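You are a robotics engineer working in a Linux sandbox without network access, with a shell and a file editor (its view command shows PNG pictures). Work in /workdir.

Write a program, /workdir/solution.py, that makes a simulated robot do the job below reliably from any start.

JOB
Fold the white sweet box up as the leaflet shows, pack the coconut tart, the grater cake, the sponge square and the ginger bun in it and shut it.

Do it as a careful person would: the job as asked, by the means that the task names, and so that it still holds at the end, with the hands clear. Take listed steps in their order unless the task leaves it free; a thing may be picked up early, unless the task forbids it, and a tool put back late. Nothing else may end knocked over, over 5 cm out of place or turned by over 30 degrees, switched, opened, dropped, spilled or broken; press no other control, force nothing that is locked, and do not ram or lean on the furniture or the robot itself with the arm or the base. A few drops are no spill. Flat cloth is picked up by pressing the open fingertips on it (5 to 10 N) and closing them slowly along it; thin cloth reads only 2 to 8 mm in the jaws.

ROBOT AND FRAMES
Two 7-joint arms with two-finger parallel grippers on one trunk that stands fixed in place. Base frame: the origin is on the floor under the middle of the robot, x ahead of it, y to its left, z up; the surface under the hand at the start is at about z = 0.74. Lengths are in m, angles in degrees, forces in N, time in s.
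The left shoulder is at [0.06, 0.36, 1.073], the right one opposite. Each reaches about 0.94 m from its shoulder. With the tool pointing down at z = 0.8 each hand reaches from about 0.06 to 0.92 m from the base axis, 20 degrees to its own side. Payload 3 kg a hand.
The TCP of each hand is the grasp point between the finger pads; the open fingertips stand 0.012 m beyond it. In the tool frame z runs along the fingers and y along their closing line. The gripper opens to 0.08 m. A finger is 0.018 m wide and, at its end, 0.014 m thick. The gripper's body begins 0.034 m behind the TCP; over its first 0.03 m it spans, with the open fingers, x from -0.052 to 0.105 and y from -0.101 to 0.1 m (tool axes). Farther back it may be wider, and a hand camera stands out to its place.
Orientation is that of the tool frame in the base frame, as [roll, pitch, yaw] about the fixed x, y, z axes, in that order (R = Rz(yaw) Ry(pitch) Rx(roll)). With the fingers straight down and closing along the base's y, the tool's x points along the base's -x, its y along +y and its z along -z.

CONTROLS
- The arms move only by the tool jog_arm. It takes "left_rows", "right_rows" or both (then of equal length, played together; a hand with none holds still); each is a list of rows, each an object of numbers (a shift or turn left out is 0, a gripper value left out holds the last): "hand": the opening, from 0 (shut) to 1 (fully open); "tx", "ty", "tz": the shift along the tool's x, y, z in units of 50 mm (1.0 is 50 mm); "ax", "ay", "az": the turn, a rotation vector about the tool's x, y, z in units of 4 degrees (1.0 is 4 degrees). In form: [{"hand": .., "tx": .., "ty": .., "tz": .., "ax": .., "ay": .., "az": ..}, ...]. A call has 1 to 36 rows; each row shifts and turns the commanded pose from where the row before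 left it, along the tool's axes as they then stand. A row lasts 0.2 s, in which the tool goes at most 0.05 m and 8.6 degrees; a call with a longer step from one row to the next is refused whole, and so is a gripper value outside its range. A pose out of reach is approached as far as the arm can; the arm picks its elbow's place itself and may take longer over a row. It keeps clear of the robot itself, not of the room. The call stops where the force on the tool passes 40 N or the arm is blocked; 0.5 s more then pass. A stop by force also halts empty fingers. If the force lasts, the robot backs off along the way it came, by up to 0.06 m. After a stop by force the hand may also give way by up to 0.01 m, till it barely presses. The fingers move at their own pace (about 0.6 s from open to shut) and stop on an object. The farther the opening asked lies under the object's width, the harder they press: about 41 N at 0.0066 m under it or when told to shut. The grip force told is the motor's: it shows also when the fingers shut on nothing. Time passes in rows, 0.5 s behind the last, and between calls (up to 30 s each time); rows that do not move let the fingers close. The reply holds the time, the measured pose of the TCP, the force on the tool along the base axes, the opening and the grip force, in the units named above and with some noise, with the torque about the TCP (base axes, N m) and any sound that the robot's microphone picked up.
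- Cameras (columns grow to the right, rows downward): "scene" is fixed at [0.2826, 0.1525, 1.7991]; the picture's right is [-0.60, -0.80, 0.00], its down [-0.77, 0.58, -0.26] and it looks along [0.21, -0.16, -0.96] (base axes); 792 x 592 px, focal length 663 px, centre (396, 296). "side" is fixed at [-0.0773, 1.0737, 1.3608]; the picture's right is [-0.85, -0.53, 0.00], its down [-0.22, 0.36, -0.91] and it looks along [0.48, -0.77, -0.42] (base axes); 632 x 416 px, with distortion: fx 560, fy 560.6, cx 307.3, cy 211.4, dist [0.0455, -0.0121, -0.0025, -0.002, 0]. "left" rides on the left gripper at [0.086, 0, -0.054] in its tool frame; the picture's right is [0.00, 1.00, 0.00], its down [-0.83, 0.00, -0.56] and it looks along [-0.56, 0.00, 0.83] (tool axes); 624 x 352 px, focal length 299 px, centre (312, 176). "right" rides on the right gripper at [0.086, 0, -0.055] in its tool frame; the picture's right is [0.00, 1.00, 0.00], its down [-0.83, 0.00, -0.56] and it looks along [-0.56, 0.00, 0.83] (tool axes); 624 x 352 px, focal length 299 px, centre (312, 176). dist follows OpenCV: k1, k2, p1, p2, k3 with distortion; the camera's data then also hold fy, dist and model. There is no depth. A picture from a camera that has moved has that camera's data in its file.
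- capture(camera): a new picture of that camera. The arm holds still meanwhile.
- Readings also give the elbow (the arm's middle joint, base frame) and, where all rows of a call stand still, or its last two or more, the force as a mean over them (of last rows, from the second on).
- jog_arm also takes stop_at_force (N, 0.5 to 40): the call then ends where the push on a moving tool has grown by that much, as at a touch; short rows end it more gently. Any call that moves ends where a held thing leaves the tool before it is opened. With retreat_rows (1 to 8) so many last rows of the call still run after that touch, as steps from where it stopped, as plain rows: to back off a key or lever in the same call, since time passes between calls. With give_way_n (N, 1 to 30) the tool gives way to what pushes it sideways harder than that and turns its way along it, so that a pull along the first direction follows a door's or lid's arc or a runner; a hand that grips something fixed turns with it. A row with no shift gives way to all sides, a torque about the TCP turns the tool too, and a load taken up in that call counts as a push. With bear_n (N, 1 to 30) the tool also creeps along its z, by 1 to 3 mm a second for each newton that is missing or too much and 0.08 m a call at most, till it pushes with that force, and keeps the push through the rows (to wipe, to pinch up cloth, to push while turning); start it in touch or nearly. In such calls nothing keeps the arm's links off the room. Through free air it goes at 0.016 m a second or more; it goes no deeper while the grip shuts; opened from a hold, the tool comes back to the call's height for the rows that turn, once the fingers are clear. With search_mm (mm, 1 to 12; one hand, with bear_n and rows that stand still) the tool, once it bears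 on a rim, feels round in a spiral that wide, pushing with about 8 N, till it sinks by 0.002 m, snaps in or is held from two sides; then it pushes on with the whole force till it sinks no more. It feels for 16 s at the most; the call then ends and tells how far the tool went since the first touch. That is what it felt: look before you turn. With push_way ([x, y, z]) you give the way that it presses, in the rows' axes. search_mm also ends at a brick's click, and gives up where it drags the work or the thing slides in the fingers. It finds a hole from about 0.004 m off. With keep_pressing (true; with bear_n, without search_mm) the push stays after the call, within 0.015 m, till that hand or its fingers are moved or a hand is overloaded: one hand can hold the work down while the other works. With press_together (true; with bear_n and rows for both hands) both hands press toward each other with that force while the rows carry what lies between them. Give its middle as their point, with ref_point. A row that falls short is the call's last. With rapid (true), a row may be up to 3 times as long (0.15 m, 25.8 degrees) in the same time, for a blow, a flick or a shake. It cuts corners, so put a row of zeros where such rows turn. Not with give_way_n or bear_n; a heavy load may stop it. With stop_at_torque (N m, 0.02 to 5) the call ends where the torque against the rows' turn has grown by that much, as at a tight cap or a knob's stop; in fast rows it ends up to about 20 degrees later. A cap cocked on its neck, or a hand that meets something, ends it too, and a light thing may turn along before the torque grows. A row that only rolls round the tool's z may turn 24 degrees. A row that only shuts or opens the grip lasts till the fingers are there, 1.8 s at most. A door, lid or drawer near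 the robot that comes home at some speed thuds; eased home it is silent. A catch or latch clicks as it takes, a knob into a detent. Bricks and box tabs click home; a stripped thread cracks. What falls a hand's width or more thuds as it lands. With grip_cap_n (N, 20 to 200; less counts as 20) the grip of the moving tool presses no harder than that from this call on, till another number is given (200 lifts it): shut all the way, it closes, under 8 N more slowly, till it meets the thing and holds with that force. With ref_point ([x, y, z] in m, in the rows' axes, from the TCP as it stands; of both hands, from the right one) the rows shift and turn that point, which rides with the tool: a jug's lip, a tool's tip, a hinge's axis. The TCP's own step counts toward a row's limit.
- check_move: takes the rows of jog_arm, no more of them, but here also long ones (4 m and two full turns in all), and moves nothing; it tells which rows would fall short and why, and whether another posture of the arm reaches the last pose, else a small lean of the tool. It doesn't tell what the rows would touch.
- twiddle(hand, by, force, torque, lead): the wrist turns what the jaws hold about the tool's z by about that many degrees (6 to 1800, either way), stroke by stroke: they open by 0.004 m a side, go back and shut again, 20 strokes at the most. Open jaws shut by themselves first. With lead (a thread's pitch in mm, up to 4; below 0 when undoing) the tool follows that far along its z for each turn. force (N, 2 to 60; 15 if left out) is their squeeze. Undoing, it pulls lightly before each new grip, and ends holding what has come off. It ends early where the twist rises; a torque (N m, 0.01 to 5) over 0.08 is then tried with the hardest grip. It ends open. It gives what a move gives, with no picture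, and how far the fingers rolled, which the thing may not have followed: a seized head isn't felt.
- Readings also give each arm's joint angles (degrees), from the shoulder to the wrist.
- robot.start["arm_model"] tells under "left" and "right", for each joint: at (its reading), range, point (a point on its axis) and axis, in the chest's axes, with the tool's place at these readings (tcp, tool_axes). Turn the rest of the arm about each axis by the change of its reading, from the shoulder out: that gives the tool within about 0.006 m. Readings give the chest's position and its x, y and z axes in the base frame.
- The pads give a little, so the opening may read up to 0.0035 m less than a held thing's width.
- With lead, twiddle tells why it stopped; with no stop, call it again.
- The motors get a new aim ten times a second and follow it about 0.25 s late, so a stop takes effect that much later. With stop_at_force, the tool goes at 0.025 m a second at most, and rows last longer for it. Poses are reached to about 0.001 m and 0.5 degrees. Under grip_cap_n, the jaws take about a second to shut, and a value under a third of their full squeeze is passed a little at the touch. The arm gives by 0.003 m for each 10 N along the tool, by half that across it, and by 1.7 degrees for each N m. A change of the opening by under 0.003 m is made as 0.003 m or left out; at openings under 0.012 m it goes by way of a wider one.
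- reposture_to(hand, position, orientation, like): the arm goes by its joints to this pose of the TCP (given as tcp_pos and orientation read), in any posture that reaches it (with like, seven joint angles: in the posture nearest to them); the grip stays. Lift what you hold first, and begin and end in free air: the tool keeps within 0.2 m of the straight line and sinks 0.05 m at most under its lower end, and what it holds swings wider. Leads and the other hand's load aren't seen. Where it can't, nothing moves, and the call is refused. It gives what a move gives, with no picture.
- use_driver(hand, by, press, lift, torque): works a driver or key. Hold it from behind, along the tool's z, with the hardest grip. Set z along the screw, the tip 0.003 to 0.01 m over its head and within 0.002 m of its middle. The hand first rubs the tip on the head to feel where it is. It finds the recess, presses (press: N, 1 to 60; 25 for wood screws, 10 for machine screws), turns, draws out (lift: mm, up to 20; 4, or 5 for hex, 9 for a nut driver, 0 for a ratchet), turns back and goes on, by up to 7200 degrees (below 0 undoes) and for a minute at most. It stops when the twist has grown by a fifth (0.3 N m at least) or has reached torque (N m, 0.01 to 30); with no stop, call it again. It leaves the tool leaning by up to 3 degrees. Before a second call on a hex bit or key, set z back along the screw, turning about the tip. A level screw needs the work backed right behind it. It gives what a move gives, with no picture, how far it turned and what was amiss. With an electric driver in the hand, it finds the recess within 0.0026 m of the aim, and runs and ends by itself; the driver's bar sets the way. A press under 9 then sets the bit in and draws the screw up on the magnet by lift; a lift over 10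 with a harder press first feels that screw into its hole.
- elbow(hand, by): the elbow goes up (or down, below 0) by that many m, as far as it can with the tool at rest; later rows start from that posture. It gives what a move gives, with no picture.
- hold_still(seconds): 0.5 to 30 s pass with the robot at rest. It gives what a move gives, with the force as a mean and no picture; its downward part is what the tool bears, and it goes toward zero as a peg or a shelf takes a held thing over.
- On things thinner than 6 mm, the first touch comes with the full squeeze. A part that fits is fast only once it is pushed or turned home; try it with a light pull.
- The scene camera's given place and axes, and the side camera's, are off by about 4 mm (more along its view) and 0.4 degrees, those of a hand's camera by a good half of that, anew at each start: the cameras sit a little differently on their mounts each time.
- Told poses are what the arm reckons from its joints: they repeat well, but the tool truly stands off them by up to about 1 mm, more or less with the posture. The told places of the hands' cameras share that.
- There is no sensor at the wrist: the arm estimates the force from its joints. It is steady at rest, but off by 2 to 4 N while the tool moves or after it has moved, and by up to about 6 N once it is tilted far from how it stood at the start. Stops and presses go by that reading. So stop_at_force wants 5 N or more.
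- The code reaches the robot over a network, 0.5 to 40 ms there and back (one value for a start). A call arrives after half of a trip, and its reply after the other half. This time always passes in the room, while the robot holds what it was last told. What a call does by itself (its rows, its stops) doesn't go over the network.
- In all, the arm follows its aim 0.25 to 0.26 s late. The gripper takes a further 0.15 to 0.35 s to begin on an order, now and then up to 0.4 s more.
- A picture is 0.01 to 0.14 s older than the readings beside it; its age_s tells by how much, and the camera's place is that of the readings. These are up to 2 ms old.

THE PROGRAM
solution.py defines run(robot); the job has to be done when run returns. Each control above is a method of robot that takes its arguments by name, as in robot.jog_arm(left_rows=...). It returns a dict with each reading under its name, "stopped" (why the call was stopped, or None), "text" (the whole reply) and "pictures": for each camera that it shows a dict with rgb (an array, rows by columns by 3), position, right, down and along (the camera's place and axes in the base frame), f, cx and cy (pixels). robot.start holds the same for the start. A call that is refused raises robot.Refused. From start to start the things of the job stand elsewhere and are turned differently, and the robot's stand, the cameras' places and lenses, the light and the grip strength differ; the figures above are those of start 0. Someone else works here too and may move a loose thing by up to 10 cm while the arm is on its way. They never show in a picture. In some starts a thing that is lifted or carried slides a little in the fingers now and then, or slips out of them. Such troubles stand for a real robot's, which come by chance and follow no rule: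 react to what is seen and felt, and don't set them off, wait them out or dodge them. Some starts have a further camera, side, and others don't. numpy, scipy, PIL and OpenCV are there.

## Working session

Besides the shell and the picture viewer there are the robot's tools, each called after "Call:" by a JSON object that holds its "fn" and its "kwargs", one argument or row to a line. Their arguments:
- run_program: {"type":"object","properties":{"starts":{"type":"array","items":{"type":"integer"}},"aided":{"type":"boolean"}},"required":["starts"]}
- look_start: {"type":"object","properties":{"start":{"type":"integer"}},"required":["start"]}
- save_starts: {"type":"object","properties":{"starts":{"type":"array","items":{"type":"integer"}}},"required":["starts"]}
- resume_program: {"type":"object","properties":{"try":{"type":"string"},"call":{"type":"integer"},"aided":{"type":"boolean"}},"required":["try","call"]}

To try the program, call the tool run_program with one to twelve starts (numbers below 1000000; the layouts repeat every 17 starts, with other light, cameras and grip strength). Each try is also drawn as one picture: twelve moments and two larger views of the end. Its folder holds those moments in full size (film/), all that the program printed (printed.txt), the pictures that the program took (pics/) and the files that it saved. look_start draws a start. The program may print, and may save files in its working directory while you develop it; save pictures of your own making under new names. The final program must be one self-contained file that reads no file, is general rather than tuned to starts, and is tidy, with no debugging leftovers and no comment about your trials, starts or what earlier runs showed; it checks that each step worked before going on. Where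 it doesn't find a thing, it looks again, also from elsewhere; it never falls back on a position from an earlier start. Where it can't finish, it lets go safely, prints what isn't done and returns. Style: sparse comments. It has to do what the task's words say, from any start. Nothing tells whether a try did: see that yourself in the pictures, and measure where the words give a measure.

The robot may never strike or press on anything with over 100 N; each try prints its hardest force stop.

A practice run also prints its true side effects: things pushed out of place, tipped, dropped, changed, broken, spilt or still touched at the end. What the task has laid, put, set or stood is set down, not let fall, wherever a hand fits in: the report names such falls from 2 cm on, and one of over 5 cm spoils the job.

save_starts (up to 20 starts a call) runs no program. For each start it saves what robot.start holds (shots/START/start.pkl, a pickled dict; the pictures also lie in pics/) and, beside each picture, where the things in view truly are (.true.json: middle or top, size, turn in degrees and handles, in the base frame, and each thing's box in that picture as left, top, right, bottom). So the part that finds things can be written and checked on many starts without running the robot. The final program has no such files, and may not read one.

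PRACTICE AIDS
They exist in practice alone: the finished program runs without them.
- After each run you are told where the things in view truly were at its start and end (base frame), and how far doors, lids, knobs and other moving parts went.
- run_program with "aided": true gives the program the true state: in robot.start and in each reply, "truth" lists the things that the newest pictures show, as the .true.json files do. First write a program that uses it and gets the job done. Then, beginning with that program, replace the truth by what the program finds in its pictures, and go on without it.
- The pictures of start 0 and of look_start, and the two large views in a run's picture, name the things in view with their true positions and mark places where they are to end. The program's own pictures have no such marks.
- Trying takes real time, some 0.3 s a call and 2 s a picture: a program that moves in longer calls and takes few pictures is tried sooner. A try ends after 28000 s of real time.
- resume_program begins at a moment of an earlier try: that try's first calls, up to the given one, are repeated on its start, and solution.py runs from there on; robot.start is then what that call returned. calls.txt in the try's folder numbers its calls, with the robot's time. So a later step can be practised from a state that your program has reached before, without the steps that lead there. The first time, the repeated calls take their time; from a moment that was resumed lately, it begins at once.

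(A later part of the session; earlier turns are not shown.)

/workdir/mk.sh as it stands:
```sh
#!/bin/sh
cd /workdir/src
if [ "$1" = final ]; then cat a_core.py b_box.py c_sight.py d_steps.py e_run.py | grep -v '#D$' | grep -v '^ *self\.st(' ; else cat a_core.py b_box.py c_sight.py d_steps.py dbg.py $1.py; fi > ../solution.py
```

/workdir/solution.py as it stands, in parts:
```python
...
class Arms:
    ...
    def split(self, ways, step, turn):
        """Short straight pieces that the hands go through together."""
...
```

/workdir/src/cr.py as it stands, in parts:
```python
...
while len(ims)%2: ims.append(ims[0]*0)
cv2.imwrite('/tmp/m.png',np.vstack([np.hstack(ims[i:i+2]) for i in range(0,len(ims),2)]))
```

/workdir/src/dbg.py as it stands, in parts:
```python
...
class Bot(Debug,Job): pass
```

Call:
{"fn": "run_program", "kwargs": {
  "starts": [52,58,47,48,49,50,51,53,54,55]
}}

```text
start 52: the program ran to its end; ended at 1101 s after 760 calls; force stops 0; side effects: none; picture: runs/132_start52/film.png
truly, at the start (base frame, m): white sweet box middle [0.382, 0.224, 0.741], turned -16.0 degrees; coconut tart middle [0.568, -0.017, 0.762], turned -162.0 degrees; white sweet box inside top [0.383, 0.226, 0.743], turned -16.0 degrees; grater cake middle [0.593, -0.095, 0.762], turned -158.0 degrees; sponge square middle [0.619, -0.173, 0.762], turned -167.0 degrees; ginger bun middle [0.644, -0.251, 0.762], turned -162.0 degrees; leaflet middle [0.752, 0.352, 0.873], turned -87.0 degrees; white sweet box right back ear middle [0.514, 0.302, 0.741], turned to 0.0 degrees (shut 90.0, open 0.0); white sweet box right side middle [0.485, 0.195, 0.741], turned to 0.0 degrees (shut 90.0, open 0.0); cooling board middle [0.606, -0.134, 0.746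], turned -162.0 degrees; white sweet box right lid wing middle [0.534, 0.41, 0.741], turned to 0.0 degrees (shut 90.0, open 0.0); white sweet box back wall middle [0.412, 0.331, 0.741], turned to -0.0 degrees (shut 90.0, open 0.0); white sweet box right front ear middle [0.454, 0.087, 0.741], turned to -0.0 degrees (shut 90.0, open 0.0); white sweet box lid middle [0.441, 0.433, 0.741], turned to 0.0 degrees (shut 90.0, open 0.0); white sweet box front wall middle [0.352, 0.117, 0.741], turned to -0.0 degrees (shut 90.0, open 0.0); white sweet box wall top middle [0.345, 0.09, 0.741], turned to -0.0 degrees (shut 90.0, open 0.0)
truly, at the end (base frame, m): white sweet box middle [0.495, 0.118, 0.741], turned 8.0 degrees; coconut tart middle [0.525, 0.16, 0.753], turned -109.0 degrees; white sweet box inside top [0.495, 0.119, 0.743], turned 8.0 degrees; grater cake middle [0.456, 0.151, 0.753], turned -37.0 degrees; sponge square middle [0.535, 0.089, 0.753], turned -37.0 degrees; ginger bun middle [0.466, 0.079, 0.753], turned -109.0 degrees
truly, parts that move: white sweet box right back ear turns from 90 (shut) to 0 (open) degrees: 0 at the start, -34.3 to 154.6 on the way, 89.2 at the end; white sweet box right side turns from 90 (shut) to 0 (open) degrees: 0 at the start, 0 to 150 on the way, 89.3 at the end; white sweet box right lid wing turns from 90 (shut) to 0 (open) degrees: 0 at the start, 0 to 120.9 on the way, 87.8 at the end; white sweet box back wall turns from 90 (shut) to 0 (open) degrees: -0 at the start, -0.6 to 90.5 on the way, 90.5 at the end; white sweet box right front ear turns from 90 (shut) to 0 (open) degrees: -0 at the start, -33.9 to 107.7 on the way, 89.6 at the end; white sweet box lid turns from 90 (shut) to 0 (open) degrees: 0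 at the start, -3.1 to 91 on the way, 91 at the end; white sweet box front wall turns from 90 (shut) to 0 (open) degrees: -0 at the start, -0.1 to 90.2 on the way, 89.5 at the end; white sweet box wall top turns from 90 (shut) to 0 (open) degrees: -0 at the start, -0.1 to 97.6 on the way, 80.3 at the end
Done.

start 58: the program ran to its end; ended at 912 s after 675 calls; force stops 0; side effects: none; picture: runs/132_start58/film.png
truly, at the start (base frame, m): white sweet box middle [0.593, 0.156, 0.741], turned 24.0 degrees; coconut tart middle [0.559, -0.189, 0.762], turned -154.0 degrees; white sweet box inside top [0.592, 0.157, 0.743], turned 24.0 degrees; grater cake middle [0.594, -0.263, 0.762], turned -150.0 degrees; sponge square middle [0.63, -0.337, 0.762], turned -159.0 degrees; ginger bun middle [0.665, -0.411, 0.762], turned -154.0 degrees; white sweet box right side middle [0.69, 0.198, 0.741], turned to 0.0 degrees (shut 90.0, open 0.0); white sweet box front wall middle [0.637, 0.054, 0.741], turned to -0.0 degrees (shut 90.0, open 0.0); white sweet box left side middle [0.496, 0.113, 0.741], turned to 0.0 degrees (shut 90.0, open 0.0); white sweet box back wall middle [0.548, 0.258, 0.741], turned to -0.0 degrees (shut 90.0, open 0.0); white sweet box wall top middle [0.648, 0.028, 0.741], turned to -0.0 degrees (shut 90.0, open 0.0); white sweet box right front ear middle [0.735, 0.095, 0.741], turned to -0.0 degrees (shut 90.0, open 0.0); white sweet box inner wall middle [0.659, 0.003, 0.741], turned to 0.0 degrees (shut 90.0, open 0.0); white sweet box left front ear middle [0.541, 0.01, 0.741], turned to -0.0 degrees (shut 90.0, open 0.0); white sweet box right back ear middle [0.646, 0.3, 0.741], turned to 0.0 degrees (shut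 90.0, open 0.0); white sweet box left back ear middle [0.451, 0.215, 0.741], turned to 0.0 degrees (shut 90.0, open 0.0)
truly, at the end (base frame, m): white sweet box middle [0.56, 0.115, 0.741], turned 20.0 degrees; coconut tart middle [0.58, 0.163, 0.753], turned -134.0 degrees; white sweet box inside top [0.56, 0.117, 0.743], turned 20.0 degrees; grater cake middle [0.513, 0.139, 0.753], turned -25.0 degrees; sponge square middle [0.602, 0.097, 0.753], turned -25.0 degrees; ginger bun middle [0.539, 0.072, 0.753], turned -90.0 degrees
truly, parts that move: white sweet box right side turns from 90 (shut) to 0 (open) degrees: 0 at the start, -0.1 to 148.7 on the way, 89.4 at the end; white sweet box front wall turns from 90 (shut) to 0 (open) degrees: -0 at the start, -0.2 to 91.5 on the way, 89.5 at the end; white sweet box left side turns from 90 (shut) to 0 (open) degrees: 0 at the start, -0.1 to 151.3 on the way, 89.4 at the end; white sweet box back wall turns from 90 (shut) to 0 (open) degrees: -0 at the start, -0.8 to 90.5 on the way, 90.5 at the end; white sweet box wall top turns from 90 (shut) to 0 (open) degrees: -0 at the start, -0.1 to 97.7 on the way, 81.5 at the end; white sweet box right front ear turns from 90 (shut) to 0 (open) degrees: -0 at the start, -28.6 to 110.4 on the way, 89.6 at the end; white sweet box inner wall turns from 90 (shut) to 0 (open) degrees: 0 at the start, 0 to 111 on the way, 97.6 at the end; white sweet box left front ear turns from 90 (shut) to 0 (open) degrees: -0 at the start, -38.9 to 109.4 on the way, 89.6 at the end
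Done.

start 47: the program ran to its end; ended at 928 s after 686 calls; force stops 0; side effects: none; picture: runs/132_start47/film.png
truly, at the start (base frame, m): white sweet box middle [0.597, 0.219, 0.741], turned 11.0 degrees; coconut tart middle [0.592, -0.166, 0.762], turned -83.0 degrees; white sweet box inside top [0.597, 0.22, 0.743], turned 11.0 degrees; grater cake middle [0.674, -0.156, 0.762], turned -79.0 degrees; sponge square middle [0.755, -0.147, 0.762], turned -88.0 degrees; ginger bun middle [0.837, -0.137, 0.762], turned -83.0 degrees; white sweet box left side middle [0.493, 0.198, 0.741], turned to 0.0 degrees (shut 90.0, open 0.0); white sweet box left back ear middle [0.472, 0.307, 0.741], turned to 0.0 degrees (shut 90.0, open 0.0); white sweet box back wall middle [0.576, 0.328, 0.741], turned to -0.0 degrees (shut 90.0, open 0.0); white sweet box left front ear middle [0.515, 0.088, 0.741], turned to -0.0 degrees (shut 90.0, open 0.0); white sweet box front wall middle [0.619, 0.11, 0.741], turned to -0.0 degrees (shut 90.0, open 0.0); white sweet box wall top middle [0.624, 0.082, 0.741], turned to -0.0 degrees (shut 90.0, open 0.0); white sweet box right side middle [0.702, 0.239, 0.741], turned to 0.0 degrees (shut 90.0, open 0.0); white sweet box inner wall middle [0.63, 0.055, 0.741], turned to 0.0 degrees (shut 90.0, open 0.0); white sweet box right back ear middle [0.68, 0.348, 0.741], turned to 0.0 degrees (shut 90.0, open 0.0); cooling board middle [0.715, -0.152, 0.746], turned -83.0 degrees
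truly, at the end (base frame, m): white sweet box middle [0.562, 0.113, 0.741], turned 20.0 degrees; coconut tart middle [0.583, 0.158, 0.753], turned -18.0 degrees; white sweet box inside top [0.561, 0.115, 0.743], turned 20.0 degrees; grater cake middle [0.519, 0.134, 0.753], turned 65.0 degrees; sponge square middle [0.608, 0.093, 0.753], turned 65.0 degrees; ginger bun middle [0.541, 0.071, 0.753], turned -149.0 degrees
truly, parts that move: white sweet box left side turns from 90 (shut) to 0 (open) degrees: 0 at the start, -0.1 to 150 on the way, 89.4 at the end; white sweet box left back ear turns from 90 (shut) to 0 (open) degrees: 0 at the start, -34.6 to 154.6 on the way, 89.9 at the end; white sweet box back wall turns from 90 (shut) to 0 (open) degrees: -0 at the start, -0.8 to 90.3 on the way, 90.3 at the end; white sweet box left front ear turns from 90 (shut) to 0 (open) degrees: -0 at the start, -34.1 to 107.9 on the way, 89.6 at the end; white sweet box front wall turns from 90 (shut) to 0 (open) degrees: -0 at the start, -0.2 to 90.5 on the way, 89.5 at the end; white sweet box wall top turns from 90 (shut) to 0 (open) degrees: -0 at the start, -0.1 to 98.1 on the way, 82.9 at the end; white sweet box right side turns from 90 (shut) to 0 (open) degrees: 0 at the start, 0 to 148.7 on the way, 88.9 at the end; white sweet box inner wall turns from 90 (shut) to 0 (open) degrees: 0 at the start, 0 to 110.6 on the way, 96.2 at the end
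Done.

start 48: the program ran to its end; ended at 1215 s after 951 calls; force stops 0; side effects: none; picture: runs/132_start48/film.png
truly, at the start (base frame, m): white sweet box middle [0.564, 0.172, 0.741], turned 41.0 degrees; coconut tart middle [0.489, -0.227, 0.762], turned -61.0 degrees; white sweet box inside top [0.563, 0.173, 0.743], turned 41.0 degrees; grater cake middle [0.561, -0.188, 0.762], turned -57.0 degrees; sponge square middle [0.633, -0.148, 0.762], turned -66.0 degrees; ginger bun middle [0.705, -0.108, 0.762], turned -61.0 degrees; white sweet box right side middle [0.644, 0.241, 0.741], turned to -0.0 degrees (shut 90.0, open 0.0); white sweet box back wall middle [0.491, 0.256, 0.741], turned to -0.0 degrees (shut 90.0, open 0.0); white sweet box right back ear middle [0.572, 0.325, 0.741], turned to 0.0 degrees (shut 90.0, open 0.0); white sweet box front wall middle [0.637, 0.087, 0.741], turned to -0.0 degrees (shut 90.0, open 0.0); white sweet box right front ear middle [0.718, 0.156, 0.741], turned to -0.0 degrees (shut 90.0, open 0.0); white sweet box left side middle [0.484, 0.102, 0.741], turned to 0.0 degrees (shut 90.0, open 0.0); white sweet box wall top middle [0.655, 0.066, 0.741], turned to -0.0 degrees (shut 90.0, open 0.0); white sweet box left back ear middle [0.411, 0.186, 0.741], turned to 0.0 degrees (shut 90.0, open 0.0); cooling board middle [0.597, -0.168, 0.746], turned -61.0 degrees; white sweet box lid middle [0.422, 0.336, 0.741], turned to -0.0 degrees (shut 90.0, open 0.0)
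truly, at the end (base frame, m): white sweet box middle [0.562, 0.117, 0.741], turned 20.0 degrees; coconut tart middle [0.582, 0.163, 0.753], turned -40.0 degrees; white sweet box inside top [0.562, 0.119, 0.743], turned 20.0 degrees; grater cake middle [0.517, 0.14, 0.753], turned 65.0 degrees; sponge square middle [0.608, 0.097, 0.753], turned 64.0 degrees; ginger bun middle [0.541, 0.074, 0.753], turned 4.0 degrees
truly, parts that move: white sweet box right side turns from 90 (shut) to 0 (open) degrees: -0 at the start, -0 to 150.1 on the way, 89.3 at the end; white sweet box back wall turns from 90 (shut) to 0 (open) degrees: -0 at the start, -0.8 to 90.5 on the way, 90.5 at the end; white sweet box right back ear turns from 90 (shut) to 0 (open) degrees: 0 at the start, -34.7 to 154.7 on the way, 89.5 at the end; white sweet box front wall turns from 90 (shut) to 0 (open) degrees: -0 at the start, -0.2 to 90.5 on the way, 89.5 at the end; white sweet box right front ear turns from 90 (shut) to 0 (open) degrees: -0 at the start, -34.3 to 107.9 on the way, 89.6 at the end; white sweet box left side turns from 90 (shut) to 0 (open) degrees: 0 at the start, -0.1 to 148.8 on the way, 89.3 at the end; white sweet box wall top turns from 90 (shut) to 0 (open) degrees: -0 at the start, -0.1 to 97.7 on the way, 81.1 at the end; white sweet box left back ear turns from 90 (shut) to 0 (open) degrees: 0 at the start, -29.9 to 154.7 on the way, 89.9 at the end
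fold_side: the far side slips off the pad
fold_side: the far side slips off the pad
Done.

start 49: the program ran to its end; ended at 947 s after 677 calls; force stops 0; side effects: none; picture: runs/132_start49/film.png
truly, at the start (base frame, m): white sweet box middle [0.601, 0.178, 0.741], turned -2.0 degrees; coconut tart middle [0.558, -0.089, 0.762], turned -103.0 degrees; white sweet box inside top [0.601, 0.18, 0.743], turned -2.0 degrees; grater cake middle [0.638, -0.107, 0.762], turned -99.0 degrees; sponge square middle [0.718, -0.125, 0.762], turned -108.0 degrees; ginger bun middle [0.798, -0.143, 0.762], turned -103.0 degrees; white sweet box left side middle [0.495, 0.182, 0.741], turned to 0.0 degrees (shut 90.0, open 0.0); white sweet box front wall middle [0.598, 0.067, 0.741], turned to -0.0 degrees (shut 90.0, open 0.0); white sweet box left back ear middle [0.498, 0.292, 0.741], turned to 0.0 degrees (shut 90.0, open 0.0); white sweet box back wall middle [0.604, 0.29, 0.741], turned to -0.0 degrees (shut 90.0, open 0.0); white sweet box left front ear middle [0.492, 0.069, 0.741], turned to -0.0 degrees (shut 90.0, open 0.0); white sweet box wall top middle [0.597, 0.039, 0.741], turned to -0.0 degrees (shut 90.0, open 0.0); white sweet box right side middle [0.707, 0.175, 0.741], turned to 0.0 degrees (shut 90.0, open 0.0); white sweet box inner wall middle [0.596, 0.012, 0.741], turned to 0.0 degrees (shut 90.0, open 0.0); white sweet box right back ear middle [0.71, 0.286, 0.741], turned to 0.0 degrees (shut 90.0, open 0.0); white sweet box right front ear middle [0.704, 0.063, 0.741], turned to -0.0 degrees (shut 90.0, open 0.0)
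truly, at the end (base frame, m): white sweet box middle [0.562, 0.115, 0.741], turned 21.0 degrees; coconut tart middle [0.581, 0.16, 0.753], turned -36.0 degrees; white sweet box inside top [0.561, 0.117, 0.743], turned 21.0 degrees; grater cake middle [0.518, 0.135, 0.753], turned 66.0 degrees; sponge square middle [0.607, 0.095, 0.753], turned 67.0 degrees; ginger bun middle [0.541, 0.071, 0.753], turned -81.0 degrees
truly, parts that move: white sweet box left side turns from 90 (shut) to 0 (open) degrees: 0 at the start, 0 to 150.2 on the way, 89.4 at the end; white sweet box front wall turns from 90 (shut) to 0 (open) degrees: -0 at the start, -0.5 to 90.3 on the way, 89.5 at the end; white sweet box left back ear turns from 90 (shut) to 0 (open) degrees: 0 at the start, -35.2 to 154.8 on the way, 90 at the end; white sweet box back wall turns from 90 (shut) to 0 (open) degrees: -0 at the start, -1.3 to 90.4 on the way, 90.4 at the end; white sweet box left front ear turns from 90 (shut) to 0 (open) degrees: -0 at the start, -34.7 to 107.9 on the way, 89.6 at the end; white sweet box wall top turns from 90 (shut) to 0 (open) degrees: -0 at the start, -0.1 to 97.6 on the way, 80.4 at the end; white sweet box right side turns from 90 (shut) to 0 (open) degrees: 0 at the start, 0 to 147.7 on the way, 88.8 at the end; white sweet box inner wall turns from 90 (shut) to 0 (open) degrees: 0 at the start, 0 to 112.6 on the way, 98.6 at the end
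Done.

start 50: the program ran to its end; ended at 915 s after 656 calls; force stops 0; side effects: none; picture: runs/132_start50/film.png
truly, at the start (base frame, m): white sweet box middle [0.609, 0.234, 0.741], turned -19.0 degrees; coconut tart middle [0.732, -0.286, 0.762], turned -14.0 degrees; white sweet box inside top [0.61, 0.236, 0.743], turned -19.0 degrees; grater cake middle [0.752, -0.207, 0.762], turned -10.0 degrees; sponge square middle [0.772, -0.127, 0.762], turned -19.0 degrees; ginger bun middle [0.792, -0.048, 0.762], turned -14.0 degrees; cooling board middle [0.762, -0.167, 0.746], turned -14.0 degrees; white sweet box back wall middle [0.646, 0.339, 0.741], turned to -0.0 degrees (shut 90.0, open 0.0); white sweet box left side middle [0.509, 0.269, 0.741], turned to 0.0 degrees (shut 90.0, open 0.0); white sweet box left back ear middle [0.546, 0.373, 0.741], turned to 0.0 degrees (shut 90.0, open 0.0); white sweet box right side middle [0.709, 0.199, 0.741], turned to 0.0 degrees (shut 90.0, open 0.0); white sweet box right back ear middle [0.746, 0.304, 0.741], turned to 0.0 degrees (shut 90.0, open 0.0); white sweet box front wall middle [0.572, 0.129, 0.741], turned to -0.0 degrees (shut 90.0, open 0.0); white sweet box lid middle [0.681, 0.439, 0.741], turned to 0.0 degrees (shut 90.0, open 0.0); white sweet box left front ear middle [0.472, 0.163, 0.741], turned to -0.0 degrees (shut 90.0, open 0.0); white sweet box wall top middle [0.563, 0.103, 0.741], turned to -0.0 degrees (shut 90.0, open 0.0)
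truly, at the end (base frame, m): white sweet box middle [0.593, 0.117, 0.741], turned 9.0 degrees; coconut tart middle [0.623, 0.158, 0.753], turned 40.0 degrees; white sweet box inside top [0.593, 0.119, 0.743], turned 9.0 degrees; grater cake middle [0.553, 0.149, 0.753], turned 143.0 degrees; sponge square middle [0.631, 0.09, 0.753], turned 53.0 degrees; ginger bun middle [0.565, 0.081, 0.753], turned -93.0 degrees
truly, parts that move: white sweet box back wall turns from 90 (shut) to 0 (open) degrees: -0 at the start, -1.1 to 90.5 on the way, 90.5 at the end; white sweet box left side turns from 90 (shut) to 0 (open) degrees: 0 at the start, -0.1 to 150.3 on the way, 89.4 at the end; white sweet box left back ear turns from 90 (shut) to 0 (open) degrees: 0 at the start, -35.8 to 154.5 on the way, 90 at the end; white sweet box right side turns from 90 (shut) to 0 (open) degrees: 0 at the start, 0 to 148.9 on the way, 89.4 at the end; white sweet box right back ear turns from 90 (shut) to 0 (open) degrees: 0 at the start, -30.1 to 154.6 on the way, 89.2 at the end; white sweet box front wall turns from 90 (shut) to 0 (open) degrees: -0 at the start, -0.1 to 90.3 on the way, 89.5 at the end; white sweet box lid turns from 90 (shut) to 0 (open) degrees: 0 at the start, -3.4 to 91.5 on the way, 91.5 at the end; white sweet box left front ear turns from 90 (shut) to 0 (open) degrees: -0 at the start, -35.4 to 107.4 on the way, 89.6 at the end
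Done.

start 51: the program ran to its end; ended at 934 s after 660 calls; force stops 0; side effects: none; picture: runs/132_start51/film.png
truly, at the start (base frame, m): white sweet box middle [0.533, 0.143, 0.741], turned 5.0 degrees; coconut tart middle [0.629, -0.336, 0.762], turned 9.0 degrees; white sweet box inside top [0.533, 0.145, 0.743], turned 5.0 degrees; grater cake middle [0.616, -0.255, 0.762], turned 13.0 degrees; sponge square middle [0.604, -0.174, 0.762], turned 4.0 degrees; ginger bun middle [0.591, -0.093, 0.762], turned 9.0 degrees; white sweet box left front ear middle [0.437, 0.023, 0.741], turned to -0.0 degrees (shut 90.0, open 0.0); white sweet box front wall middle [0.542, 0.032, 0.741], turned to -0.0 degrees (shut 90.0, open 0.0); white sweet box left side middle [0.428, 0.135, 0.741], turned to -0.0 degrees (shut 90.0, open 0.0); white sweet box wall top middle [0.544, 0.005, 0.741], turned to -0.0 degrees (shut 90.0, open 0.0); white sweet box inner wall middle [0.547, -0.023, 0.741], turned to 0.0 degrees (shut 90.0, open 0.0); white sweet box right front ear middle [0.648, 0.04, 0.741], turned to -0.0 degrees (shut 90.0, open 0.0); white sweet box right side middle [0.639, 0.152, 0.741], turned to 0.0 degrees (shut 90.0, open 0.0); white sweet box left back ear middle [0.419, 0.245, 0.741], turned to 0.0 degrees (shut 90.0, open 0.0); white sweet box back wall middle [0.525, 0.254, 0.741], turned to -0.0 degrees (shut 90.0, open 0.0); white sweet box right back ear middle [0.63, 0.262, 0.741], turned to 0.0 degrees (shut 90.0, open 0.0)
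truly, at the end (base frame, m): white sweet box middle [0.563, 0.116, 0.741], turned 20.0 degrees; coconut tart middle [0.583, 0.162, 0.753], turned 30.0 degrees; white sweet box inside top [0.562, 0.117, 0.743], turned 20.0 degrees; grater cake middle [0.518, 0.138, 0.753], turned 155.0 degrees; sponge square middle [0.607, 0.097, 0.753], turned 156.0 degrees; ginger bun middle [0.543, 0.072, 0.753], turned 74.0 degrees
truly, parts that move: white sweet box left front ear turns from 90 (shut) to 0 (open) degrees: -0 at the start, -34 to 113 on the way, 89.6 at the end; white sweet box front wall turns from 90 (shut) to 0 (open) degrees: -0 at the start, -0.2 to 93 on the way, 89.5 at the end; white sweet box left side turns from 90 (shut) to 0 (open) degrees: -0 at the start, -0.1 to 150 on the way, 89.4 at the end; white sweet box wall top turns from 90 (shut) to 0 (open) degrees: -0 at the start, -0.1 to 97.1 on the way, 80 at the end; white sweet box inner wall turns from 90 (shut) to 0 (open) degrees: 0 at the start, 0 to 110.2 on the way, 99.1 at the end; white sweet box right front ear turns from 90 (shut) to 0 (open) degrees: -0 at the start, -29.2 to 113.1 on the way, 89.6 at the end; white sweet box right side turns from 90 (shut) to 0 (open) degrees: 0 at the start, 0 to 148.8 on the way, 89.4 at the end; white sweet box left back ear turns from 90 (shut) to 0 (open) degrees: 0 at the start, -34.5 to 154.4 on the way, 90 at the end
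Done.

start 53: the program ran to its end; ended at 906 s after 652 calls; force stops 0; side effects: none; picture: runs/132_start53/film.png
truly, at the start (base frame, m): white sweet box middle [0.517, 0.191, 0.741], turned 50.0 degrees; coconut tart middle [0.457, -0.146, 0.762], turned -87.0 degrees; white sweet box inside top [0.516, 0.192, 0.743], turned 50.0 degrees; grater cake middle [0.539, -0.142, 0.762], turned -83.0 degrees; sponge square middle [0.621, -0.139, 0.762], turned -92.0 degrees; ginger bun middle [0.703, -0.135, 0.762], turned -87.0 degrees; cooling board middle [0.58, -0.14, 0.746], turned -87.0 degrees; white sweet box left side middle [0.449, 0.109, 0.741], turned to 0.0 degrees (shut 90.0, open 0.0); white sweet box back wall middle [0.432, 0.262, 0.741], turned to -0.0 degrees (shut 90.0, open 0.0); white sweet box front wall middle [0.603, 0.119, 0.741], turned to -0.0 degrees (shut 90.0, open 0.0); white sweet box right side middle [0.585, 0.272, 0.741], turned to -0.0 degrees (shut 90.0, open 0.0); white sweet box left back ear middle [0.364, 0.18, 0.741], turned to 0.0 degrees (shut 90.0, open 0.0); white sweet box wall top middle [0.624, 0.102, 0.741], turned to -0.0 degrees (shut 90.0, open 0.0); white sweet box left front ear middle [0.536, 0.037, 0.741], turned to -0.0 degrees (shut 90.0, open 0.0); white sweet box right back ear middle [0.5, 0.343, 0.741], turned to 0.0 degrees (shut 90.0, open 0.0); white sweet box right front ear middle [0.672, 0.2, 0.741], turned to -0.0 degrees (shut 90.0, open 0.0)
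truly, at the end (base frame, m): white sweet box middle [0.562, 0.118, 0.741], turned 19.0 degrees; coconut tart middle [0.583, 0.164, 0.753], turned -23.0 degrees; white sweet box inside top [0.562, 0.12, 0.743], turned 19.0 degrees; grater cake middle [0.52, 0.142, 0.753], turned 65.0 degrees; sponge square middle [0.607, 0.099, 0.753], turned 64.0 degrees; ginger bun middle [0.54, 0.077, 0.753], turned -22.0 degrees
truly, parts that move: white sweet box left side turns from 90 (shut) to 0 (open) degrees: 0 at the start, 0 to 150.3 on the way, 89.3 at the end; white sweet box back wall turns from 90 (shut) to 0 (open) degrees: -0 at the start, -0.8 to 90.5 on the way, 90.5 at the end; white sweet box front wall turns from 90 (shut) to 0 (open) degrees: -0 at the start, -0.2 to 90.9 on the way, 89.4 at the end; white sweet box right side turns from 90 (shut) to 0 (open) degrees: -0 at the start, -0 to 149 on the way, 89.3 at the end; white sweet box left back ear turns from 90 (shut) to 0 (open) degrees: 0 at the start, -35.4 to 154.8 on the way, 90 at the end; white sweet box wall top turns from 90 (shut) to 0 (open) degrees: -0 at the start, -0.1 to 98.2 on the way, 83.3 at the end; white sweet box left front ear turns from 90 (shut) to 0 (open) degrees: -0 at the start, -34.9 to 108 on the way, 89.6 at the end; white sweet box right back ear turns from 90 (shut) to 0 (open) degrees: 0 at the start, -30.4 to 155.1 on the way, 89.5 at the end
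Done.

start 54: the program ran to its end; ended at 934 s after 655 calls; force stops 0; side effects: none; picture: runs/132_start54/film.png
truly, at the start (base frame, m): white sweet box middle [0.501, 0.208, 0.741], turned -7.0 degrees; coconut tart middle [0.635, -0.133, 0.762], turned 162.0 degrees; white sweet box inside top [0.501, 0.21, 0.743], turned -7.0 degrees; grater cake middle [0.609, -0.211, 0.762], turned 166.0 degrees; sponge square middle [0.583, -0.288, 0.762], turned 157.0 degrees; ginger bun middle [0.557, -0.366, 0.762], turned 162.0 degrees; white sweet box left side middle [0.395, 0.221, 0.741], turned to 0.0 degrees (shut 90.0, open 0.0); white sweet box front wall middle [0.487, 0.097, 0.741], turned to -0.0 degrees (shut 90.0, open 0.0); white sweet box back wall middle [0.515, 0.318, 0.741], turned to -0.0 degrees (shut 90.0, open 0.0); cooling board middle [0.596, -0.25, 0.746], turned 162.0 degrees; white sweet box right side middle [0.606, 0.194, 0.741], turned to 0.0 degrees (shut 90.0, open 0.0); white sweet box wall top middle [0.483, 0.07, 0.741], turned to -0.0 degrees (shut 90.0, open 0.0); white sweet box left front ear middle [0.381, 0.11, 0.741], turned to -0.0 degrees (shut 90.0, open 0.0); white sweet box left back ear middle [0.409, 0.331, 0.741], turned to 0.0 degrees (shut 90.0, open 0.0); white sweet box inner wall middle [0.48, 0.043, 0.741], turned to 0.0 degrees (shut 90.0, open 0.0); white sweet box right front ear middle [0.592, 0.083, 0.741], turned to -0.0 degrees (shut 90.0, open 0.0)
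truly, at the end (base frame, m): white sweet box middle [0.558, 0.118, 0.741], turned 20.0 degrees; coconut tart middle [0.578, 0.167, 0.753], turned -133.0 degrees; white sweet box inside top [0.557, 0.12, 0.743], turned 20.0 degrees; grater cake middle [0.51, 0.142, 0.753], turned -24.0 degrees; sponge square middle [0.6, 0.1, 0.753], turned -25.0 degrees; ginger bun middle [0.538, 0.076, 0.753], turned -178.0 degrees
truly, parts that move: white sweet box left side turns from 90 (shut) to 0 (open) degrees: 0 at the start, -0.1 to 150.5 on the way, 89.3 at the end; white sweet box front wall turns from 90 (shut) to 0 (open) degrees: -0 at the start, -0.2 to 90.5 on the way, 89.4 at the end; white sweet box back wall turns from 90 (shut) to 0 (open) degrees: -0 at the start, -1.6 to 90.5 on the way, 90.5 at the end; white sweet box right side turns from 90 (shut) to 0 (open) degrees: 0 at the start, 0 to 148.5 on the way, 88.9 at the end; white sweet box wall top turns from 90 (shut) to 0 (open) degrees: -0 at the start, -0.1 to 97.8 on the way, 83.9 at the end; white sweet box left front ear turns from 90 (shut) to 0 (open) degrees: -0 at the start, -35.9 to 108.4 on the way, 89.6 at the end; white sweet box left back ear turns from 90 (shut) to 0 (open) degrees: 0 at the start, -36.4 to 154.7 on the way, 90 at the end; white sweet box inner wall turns from 90 (shut) to 0 (open) degrees: 0 at the start, 0 to 108.1 on the way, 95.2 at the end
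Done.

start 55: the program ran to its end; ended at 907 s after 653 calls; force stops 0; side effects: none; picture: runs/132_start55/film.png
truly, at the start (base frame, m): white sweet box middle [0.65, 0.253, 0.741], turned 14.0 degrees; coconut tart middle [0.616, -0.118, 0.762], turned 177.0 degrees; white sweet box inside top [0.65, 0.254, 0.743], turned 14.0 degrees; grater cake middle [0.612, -0.2, 0.762], turned -179.0 degrees; sponge square middle [0.607, -0.282, 0.762], turned 172.0 degrees; ginger bun middle [0.602, -0.364, 0.762], turned 177.0 degrees; white sweet box left side middle [0.547, 0.227, 0.741], turned to 0.0 degrees (shut 90.0, open 0.0); white sweet box left front ear middle [0.574, 0.118, 0.741], turned to -0.0 degrees (shut 90.0, open 0.0); white sweet box front wall middle [0.677, 0.144, 0.741], turned to -0.0 degrees (shut 90.0, open 0.0); white sweet box wall top middle [0.683, 0.117, 0.741], turned to -0.0 degrees (shut 90.0, open 0.0); white sweet box left back ear middle [0.521, 0.335, 0.741], turned to 0.0 degrees (shut 90.0, open 0.0); cooling board middle [0.609, -0.241, 0.746], turned 177.0 degrees; white sweet box inner wall middle [0.69, 0.091, 0.741], turned to 0.0 degrees (shut 90.0, open 0.0); white sweet box back wall middle [0.624, 0.361, 0.741], turned to -0.0 degrees (shut 90.0, open 0.0); white sweet box right side middle [0.754, 0.278, 0.741], turned to 0.0 degrees (shut 90.0, open 0.0); white sweet box right front ear middle [0.78, 0.168, 0.741], turned to -0.0 degrees (shut 90.0, open 0.0)
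truly, at the end (base frame, m): white sweet box middle [0.562, 0.116, 0.741], turned 20.0 degrees; coconut tart middle [0.582, 0.162, 0.753], turned -119.0 degrees; white sweet box inside top [0.561, 0.118, 0.743], turned 20.0 degrees; grater cake middle [0.516, 0.139, 0.753], turned -25.0 degrees; sponge square middle [0.605, 0.097, 0.753], turned -26.0 degrees; ginger bun middle [0.541, 0.075, 0.753], turned -164.0 degrees
truly, parts that move: white sweet box left side turns from 90 (shut) to 0 (open) degrees: 0 at the start, -0.1 to 149.4 on the way, 89.3 at the end; white sweet box left front ear turns from 90 (shut) to 0 (open) degrees: -0 at the start, -31.4 to 107.6 on the way, 89.6 at the end; white sweet box front wall turns from 90 (shut) to 0 (open) degrees: -0 at the start, -0.7 to 90.2 on the way, 89.5 at the end; white sweet box wall top turns from 90 (shut) to 0 (open) degrees: -0 at the start, -0.1 to 97.3 on the way, 81.8 at the end; white sweet box left back ear turns from 90 (shut) to 0 (open) degrees: 0 at the start, -32 to 154.9 on the way, 89.9 at the end; white sweet box inner wall turns from 90 (shut) to 0 (open) degrees: 0 at the start, 0 to 109.3 on the way, 97.3 at the end; white sweet box back wall turns from 90 (shut) to 0 (open) degrees: -0 at the start, -1.1 to 90.5 on the way, 90.5 at the end; white sweet box right side turns from 90 (shut) to 0 (open) degrees: 0 at the start, 0 to 148.5 on the way, 88.9 at the end
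Done.
```

View /workdir/runs/132_start48/film.png

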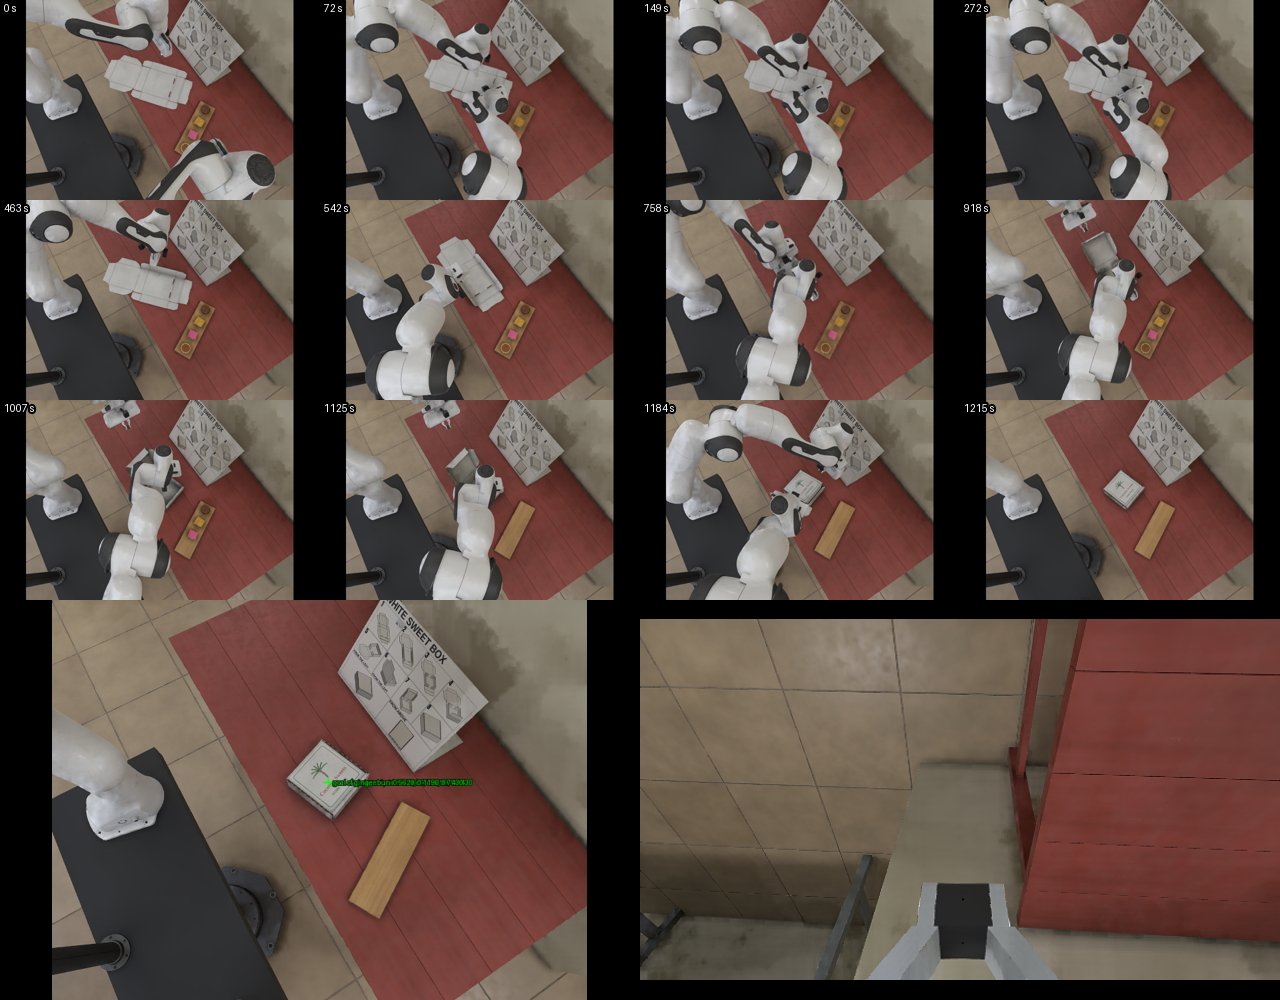

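```bash
cd /workdir; cp solution.py /workdir/dev/final_132.py; cp -r src src_v2; ls runs/132_start48 runs/132_start48/film; ls runs/132_start48/pics | tail -5; ls runs/132_start48/pics | wc -l; head -5 runs/132_start48/calls.txt
```

```text
runs/132_start48:
calls.txt
film
film.png
pics
printed.txt
solution.py

runs/132_start48/film:
00_0s.png
01_72s.png
02_149s.png
03_272s.png
04_463s.png
05_542s.png
06_758s.png
07_918s.png
08_1007s.png
09_1125s.png
10_1184s.png
11_1215s.png
986_scene.png
993_right.json
993_right.png
994_scene.json
994_scene.png
354
1 3.1 s reposture_to
2 5.0 s reposture_to
3 5.0 s capture
4 8.1 s reposture_to
5 10.7 s reposture_to
```

```bash
cd /workdir; cat > src/ends.py <<'E'
import sys,glob,cv2,numpy as np
ims=[]
for d in sorted(glob.glob(f'/workdir/runs/{sys.argv[1]}_*')):
    f=sorted([p for p in glob.glob(d+'/pics/*.png') if 'scene' not in p and 'side' not in p.split('/')[-1]],key=lambda p:int(p.split('/')[-1].split('_')[0]))[-1]
    im=cv2.imread(f); h,w=im.shape[:2]; im=cv2.resize(im[int(h*.12):int(h*.85),int(w*.25):int(w*.75)],(340,280))
    cv2.putText(im,d.split('start')[-1],(4,20),0,.7,(0,255,255),2); ims.append(im)
while len(ims)%4: ims.append(ims[0]*0)
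cv2.imwrite('/tmp/m.png',np.vstack([np.hstack(ims[i:i+4]) for i in range(0,len(ims),4)]))
E
python src/ends.py 132
./mk.sh t_all; cat >> solution.py <<'E'
TRIES=1
PEEK=('drag',)
Bot.lift_near_side=halt
E
```

```text
(no output)
```

View /tmp/m.png

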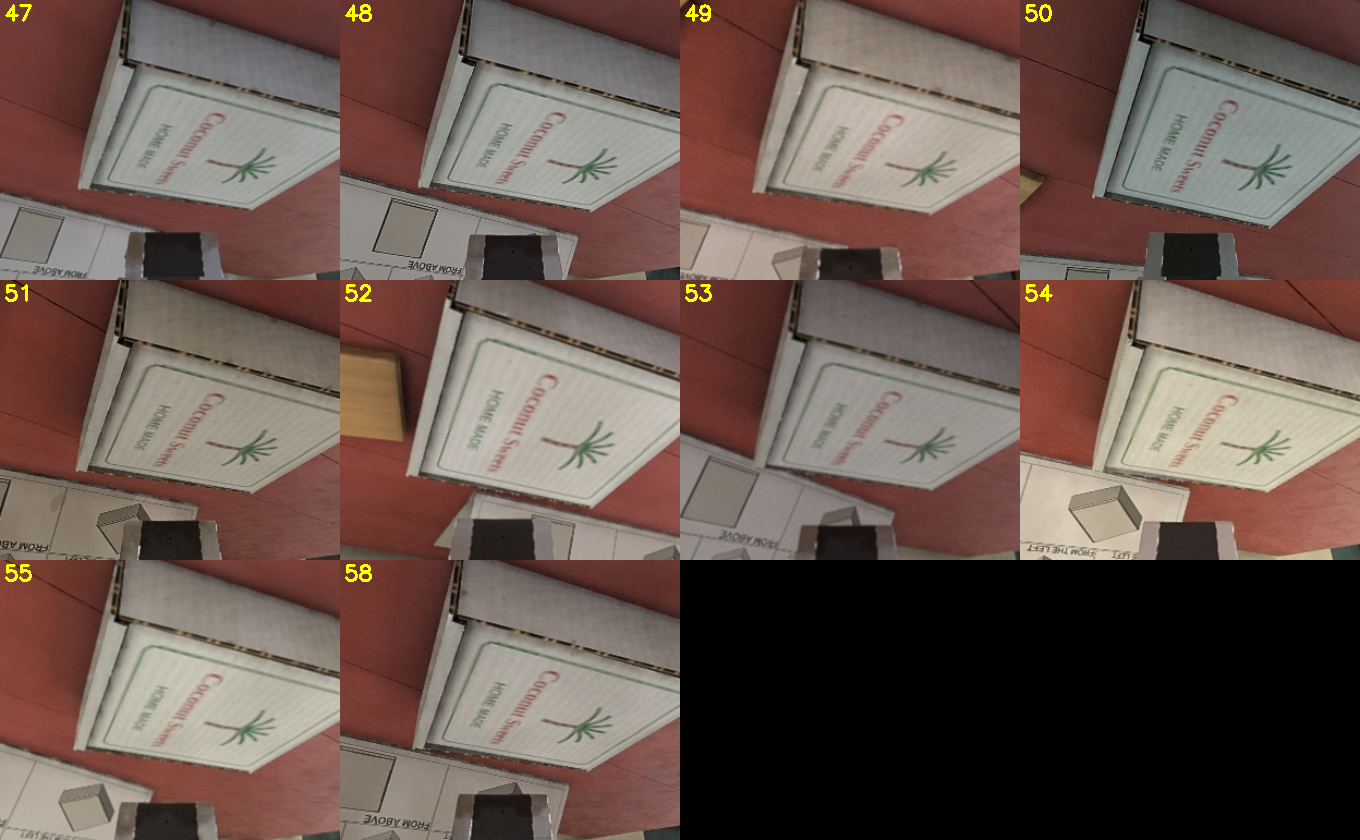

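Call:
{"fn": "run_program", "kwargs": {
  "starts": [48],
  "aided": true
}}

```text
start 48: the program ran to its end; ended at 125 s after 93 calls; force stops 0; side effects: none; picture: runs/133_start48/film.png
truly, at the start (base frame, m): white sweet box middle [0.564, 0.172, 0.741], turned 41.0 degrees; coconut tart middle [0.489, -0.227, 0.762], turned -61.0 degrees; white sweet box inside top [0.563, 0.173, 0.743], turned 41.0 degrees; grater cake middle [0.561, -0.188, 0.762], turned -57.0 degrees; sponge square middle [0.633, -0.148, 0.762], turned -66.0 degrees; ginger bun middle [0.705, -0.108, 0.762], turned -61.0 degrees; white sweet box right side middle [0.644, 0.241, 0.741], turned to -0.0 degrees (shut 90.0, open 0.0); white sweet box back wall middle [0.491, 0.256, 0.741], turned to -0.0 degrees (shut 90.0, open 0.0); white sweet box right back ear middle [0.572, 0.325, 0.741], turned to 0.0 degrees (shut 90.0, open 0.0); white sweet box front wall middle [0.637, 0.087, 0.741], turned to -0.0 degrees (shut 90.0, open 0.0); white sweet box right front ear middle [0.718, 0.156, 0.741], turned to -0.0 degrees (shut 90.0, open 0.0); white sweet box left side middle [0.484, 0.102, 0.741], turned to 0.0 degrees (shut 90.0, open 0.0); white sweet box wall top middle [0.655, 0.066, 0.741], turned to -0.0 degrees (shut 90.0, open 0.0); white sweet box left back ear middle [0.411, 0.186, 0.741], turned to 0.0 degrees (shut 90.0, open 0.0); cooling board middle [0.597, -0.168, 0.746], turned -61.0 degrees; white sweet box lid middle [0.422, 0.336, 0.741], turned to -0.0 degrees (shut 90.0, open 0.0)
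truly, at the end (base frame, m): white sweet box middle [0.563, 0.169, 0.742], turned 41.0 degrees; coconut tart middle [0.489, -0.227, 0.762], turned -61.0 degrees; white sweet box inside top [0.562, 0.17, 0.743], turned 41.0 degrees; grater cake middle [0.561, -0.188, 0.762], turned -57.0 degrees; sponge square middle [0.633, -0.148, 0.762], turned -66.0 degrees; ginger bun middle [0.705, -0.108, 0.762], turned -61.0 degrees; white sweet box right side middle [0.632, 0.228, 0.765], turned to 68.4 degrees (shut 90.0, open 0.0); white sweet box right back ear middle [0.559, 0.312, 0.764], turned to 0.0 degrees (shut 90.0, open 0.0); white sweet box right front ear middle [0.705, 0.143, 0.764], turned to -0.0 degrees (shut 90.0, open 0.0); white sweet box front wall middle [0.636, 0.085, 0.742], turned to 0.3 degrees (shut 90.0, open 0.0); white sweet box back wall middle [0.49, 0.253, 0.742], turned to -0.3 degrees (shut 90.0, open 0.0); white sweet box wall top middle [0.654, 0.064, 0.742], turned to -0.0 degrees (shut 90.0, open 0.0); white sweet box inner wall middle [0.672, 0.043, 0.742], turned to -0.0 degrees (shut 90.0, open 0.0); white sweet box left side middle [0.483, 0.099, 0.742], turned to 0.9 degrees (shut 90.0, open 0.0); leaflet middle [0.892, 0.222, 0.873], turned -89.0 degrees; white sweet box right lid wing middle [0.491, 0.398, 0.741], turned to -0.0 degrees (shut 90.0, open 0.0)
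truly, parts that move: white sweet box right side turns from 90 (shut) to 0 (open) degrees: -0 at the start, -0 to 119.9 on the way, 68.4 at the end; white sweet box back wall turns from 90 (shut) to 0 (open) degrees: -0 at the start, -0.4 to 0.2 on the way, -0.3 at the end; white sweet box right back ear turns from 90 (shut) to 0 (open) degrees: 0 at the start, 0 to 0 on the way, 0 at the end; white sweet box front wall turns from 90 (shut) to 0 (open) degrees: -0 at the start, -0 to 0.3 on the way, 0.3 at the end; white sweet box right front ear turns from 90 (shut) to 0 (open) degrees: -0 at the start, -0 to -0 on the way, -0 at the end; white sweet box left side turns from 90 (shut) to 0 (open) degrees: 0 at the start, 0 to 0.9 on the way, 0.9 at the end; white sweet box wall top turns from 90 (shut) to 0 (open) degrees: -0 at the start, -0 to -0 on the way, -0 at the end; white sweet box left back ear turns from 90 (shut) to 0 (open) degrees: 0 at the start, 0 to 0.1 on the way, 0.1 at the end
```

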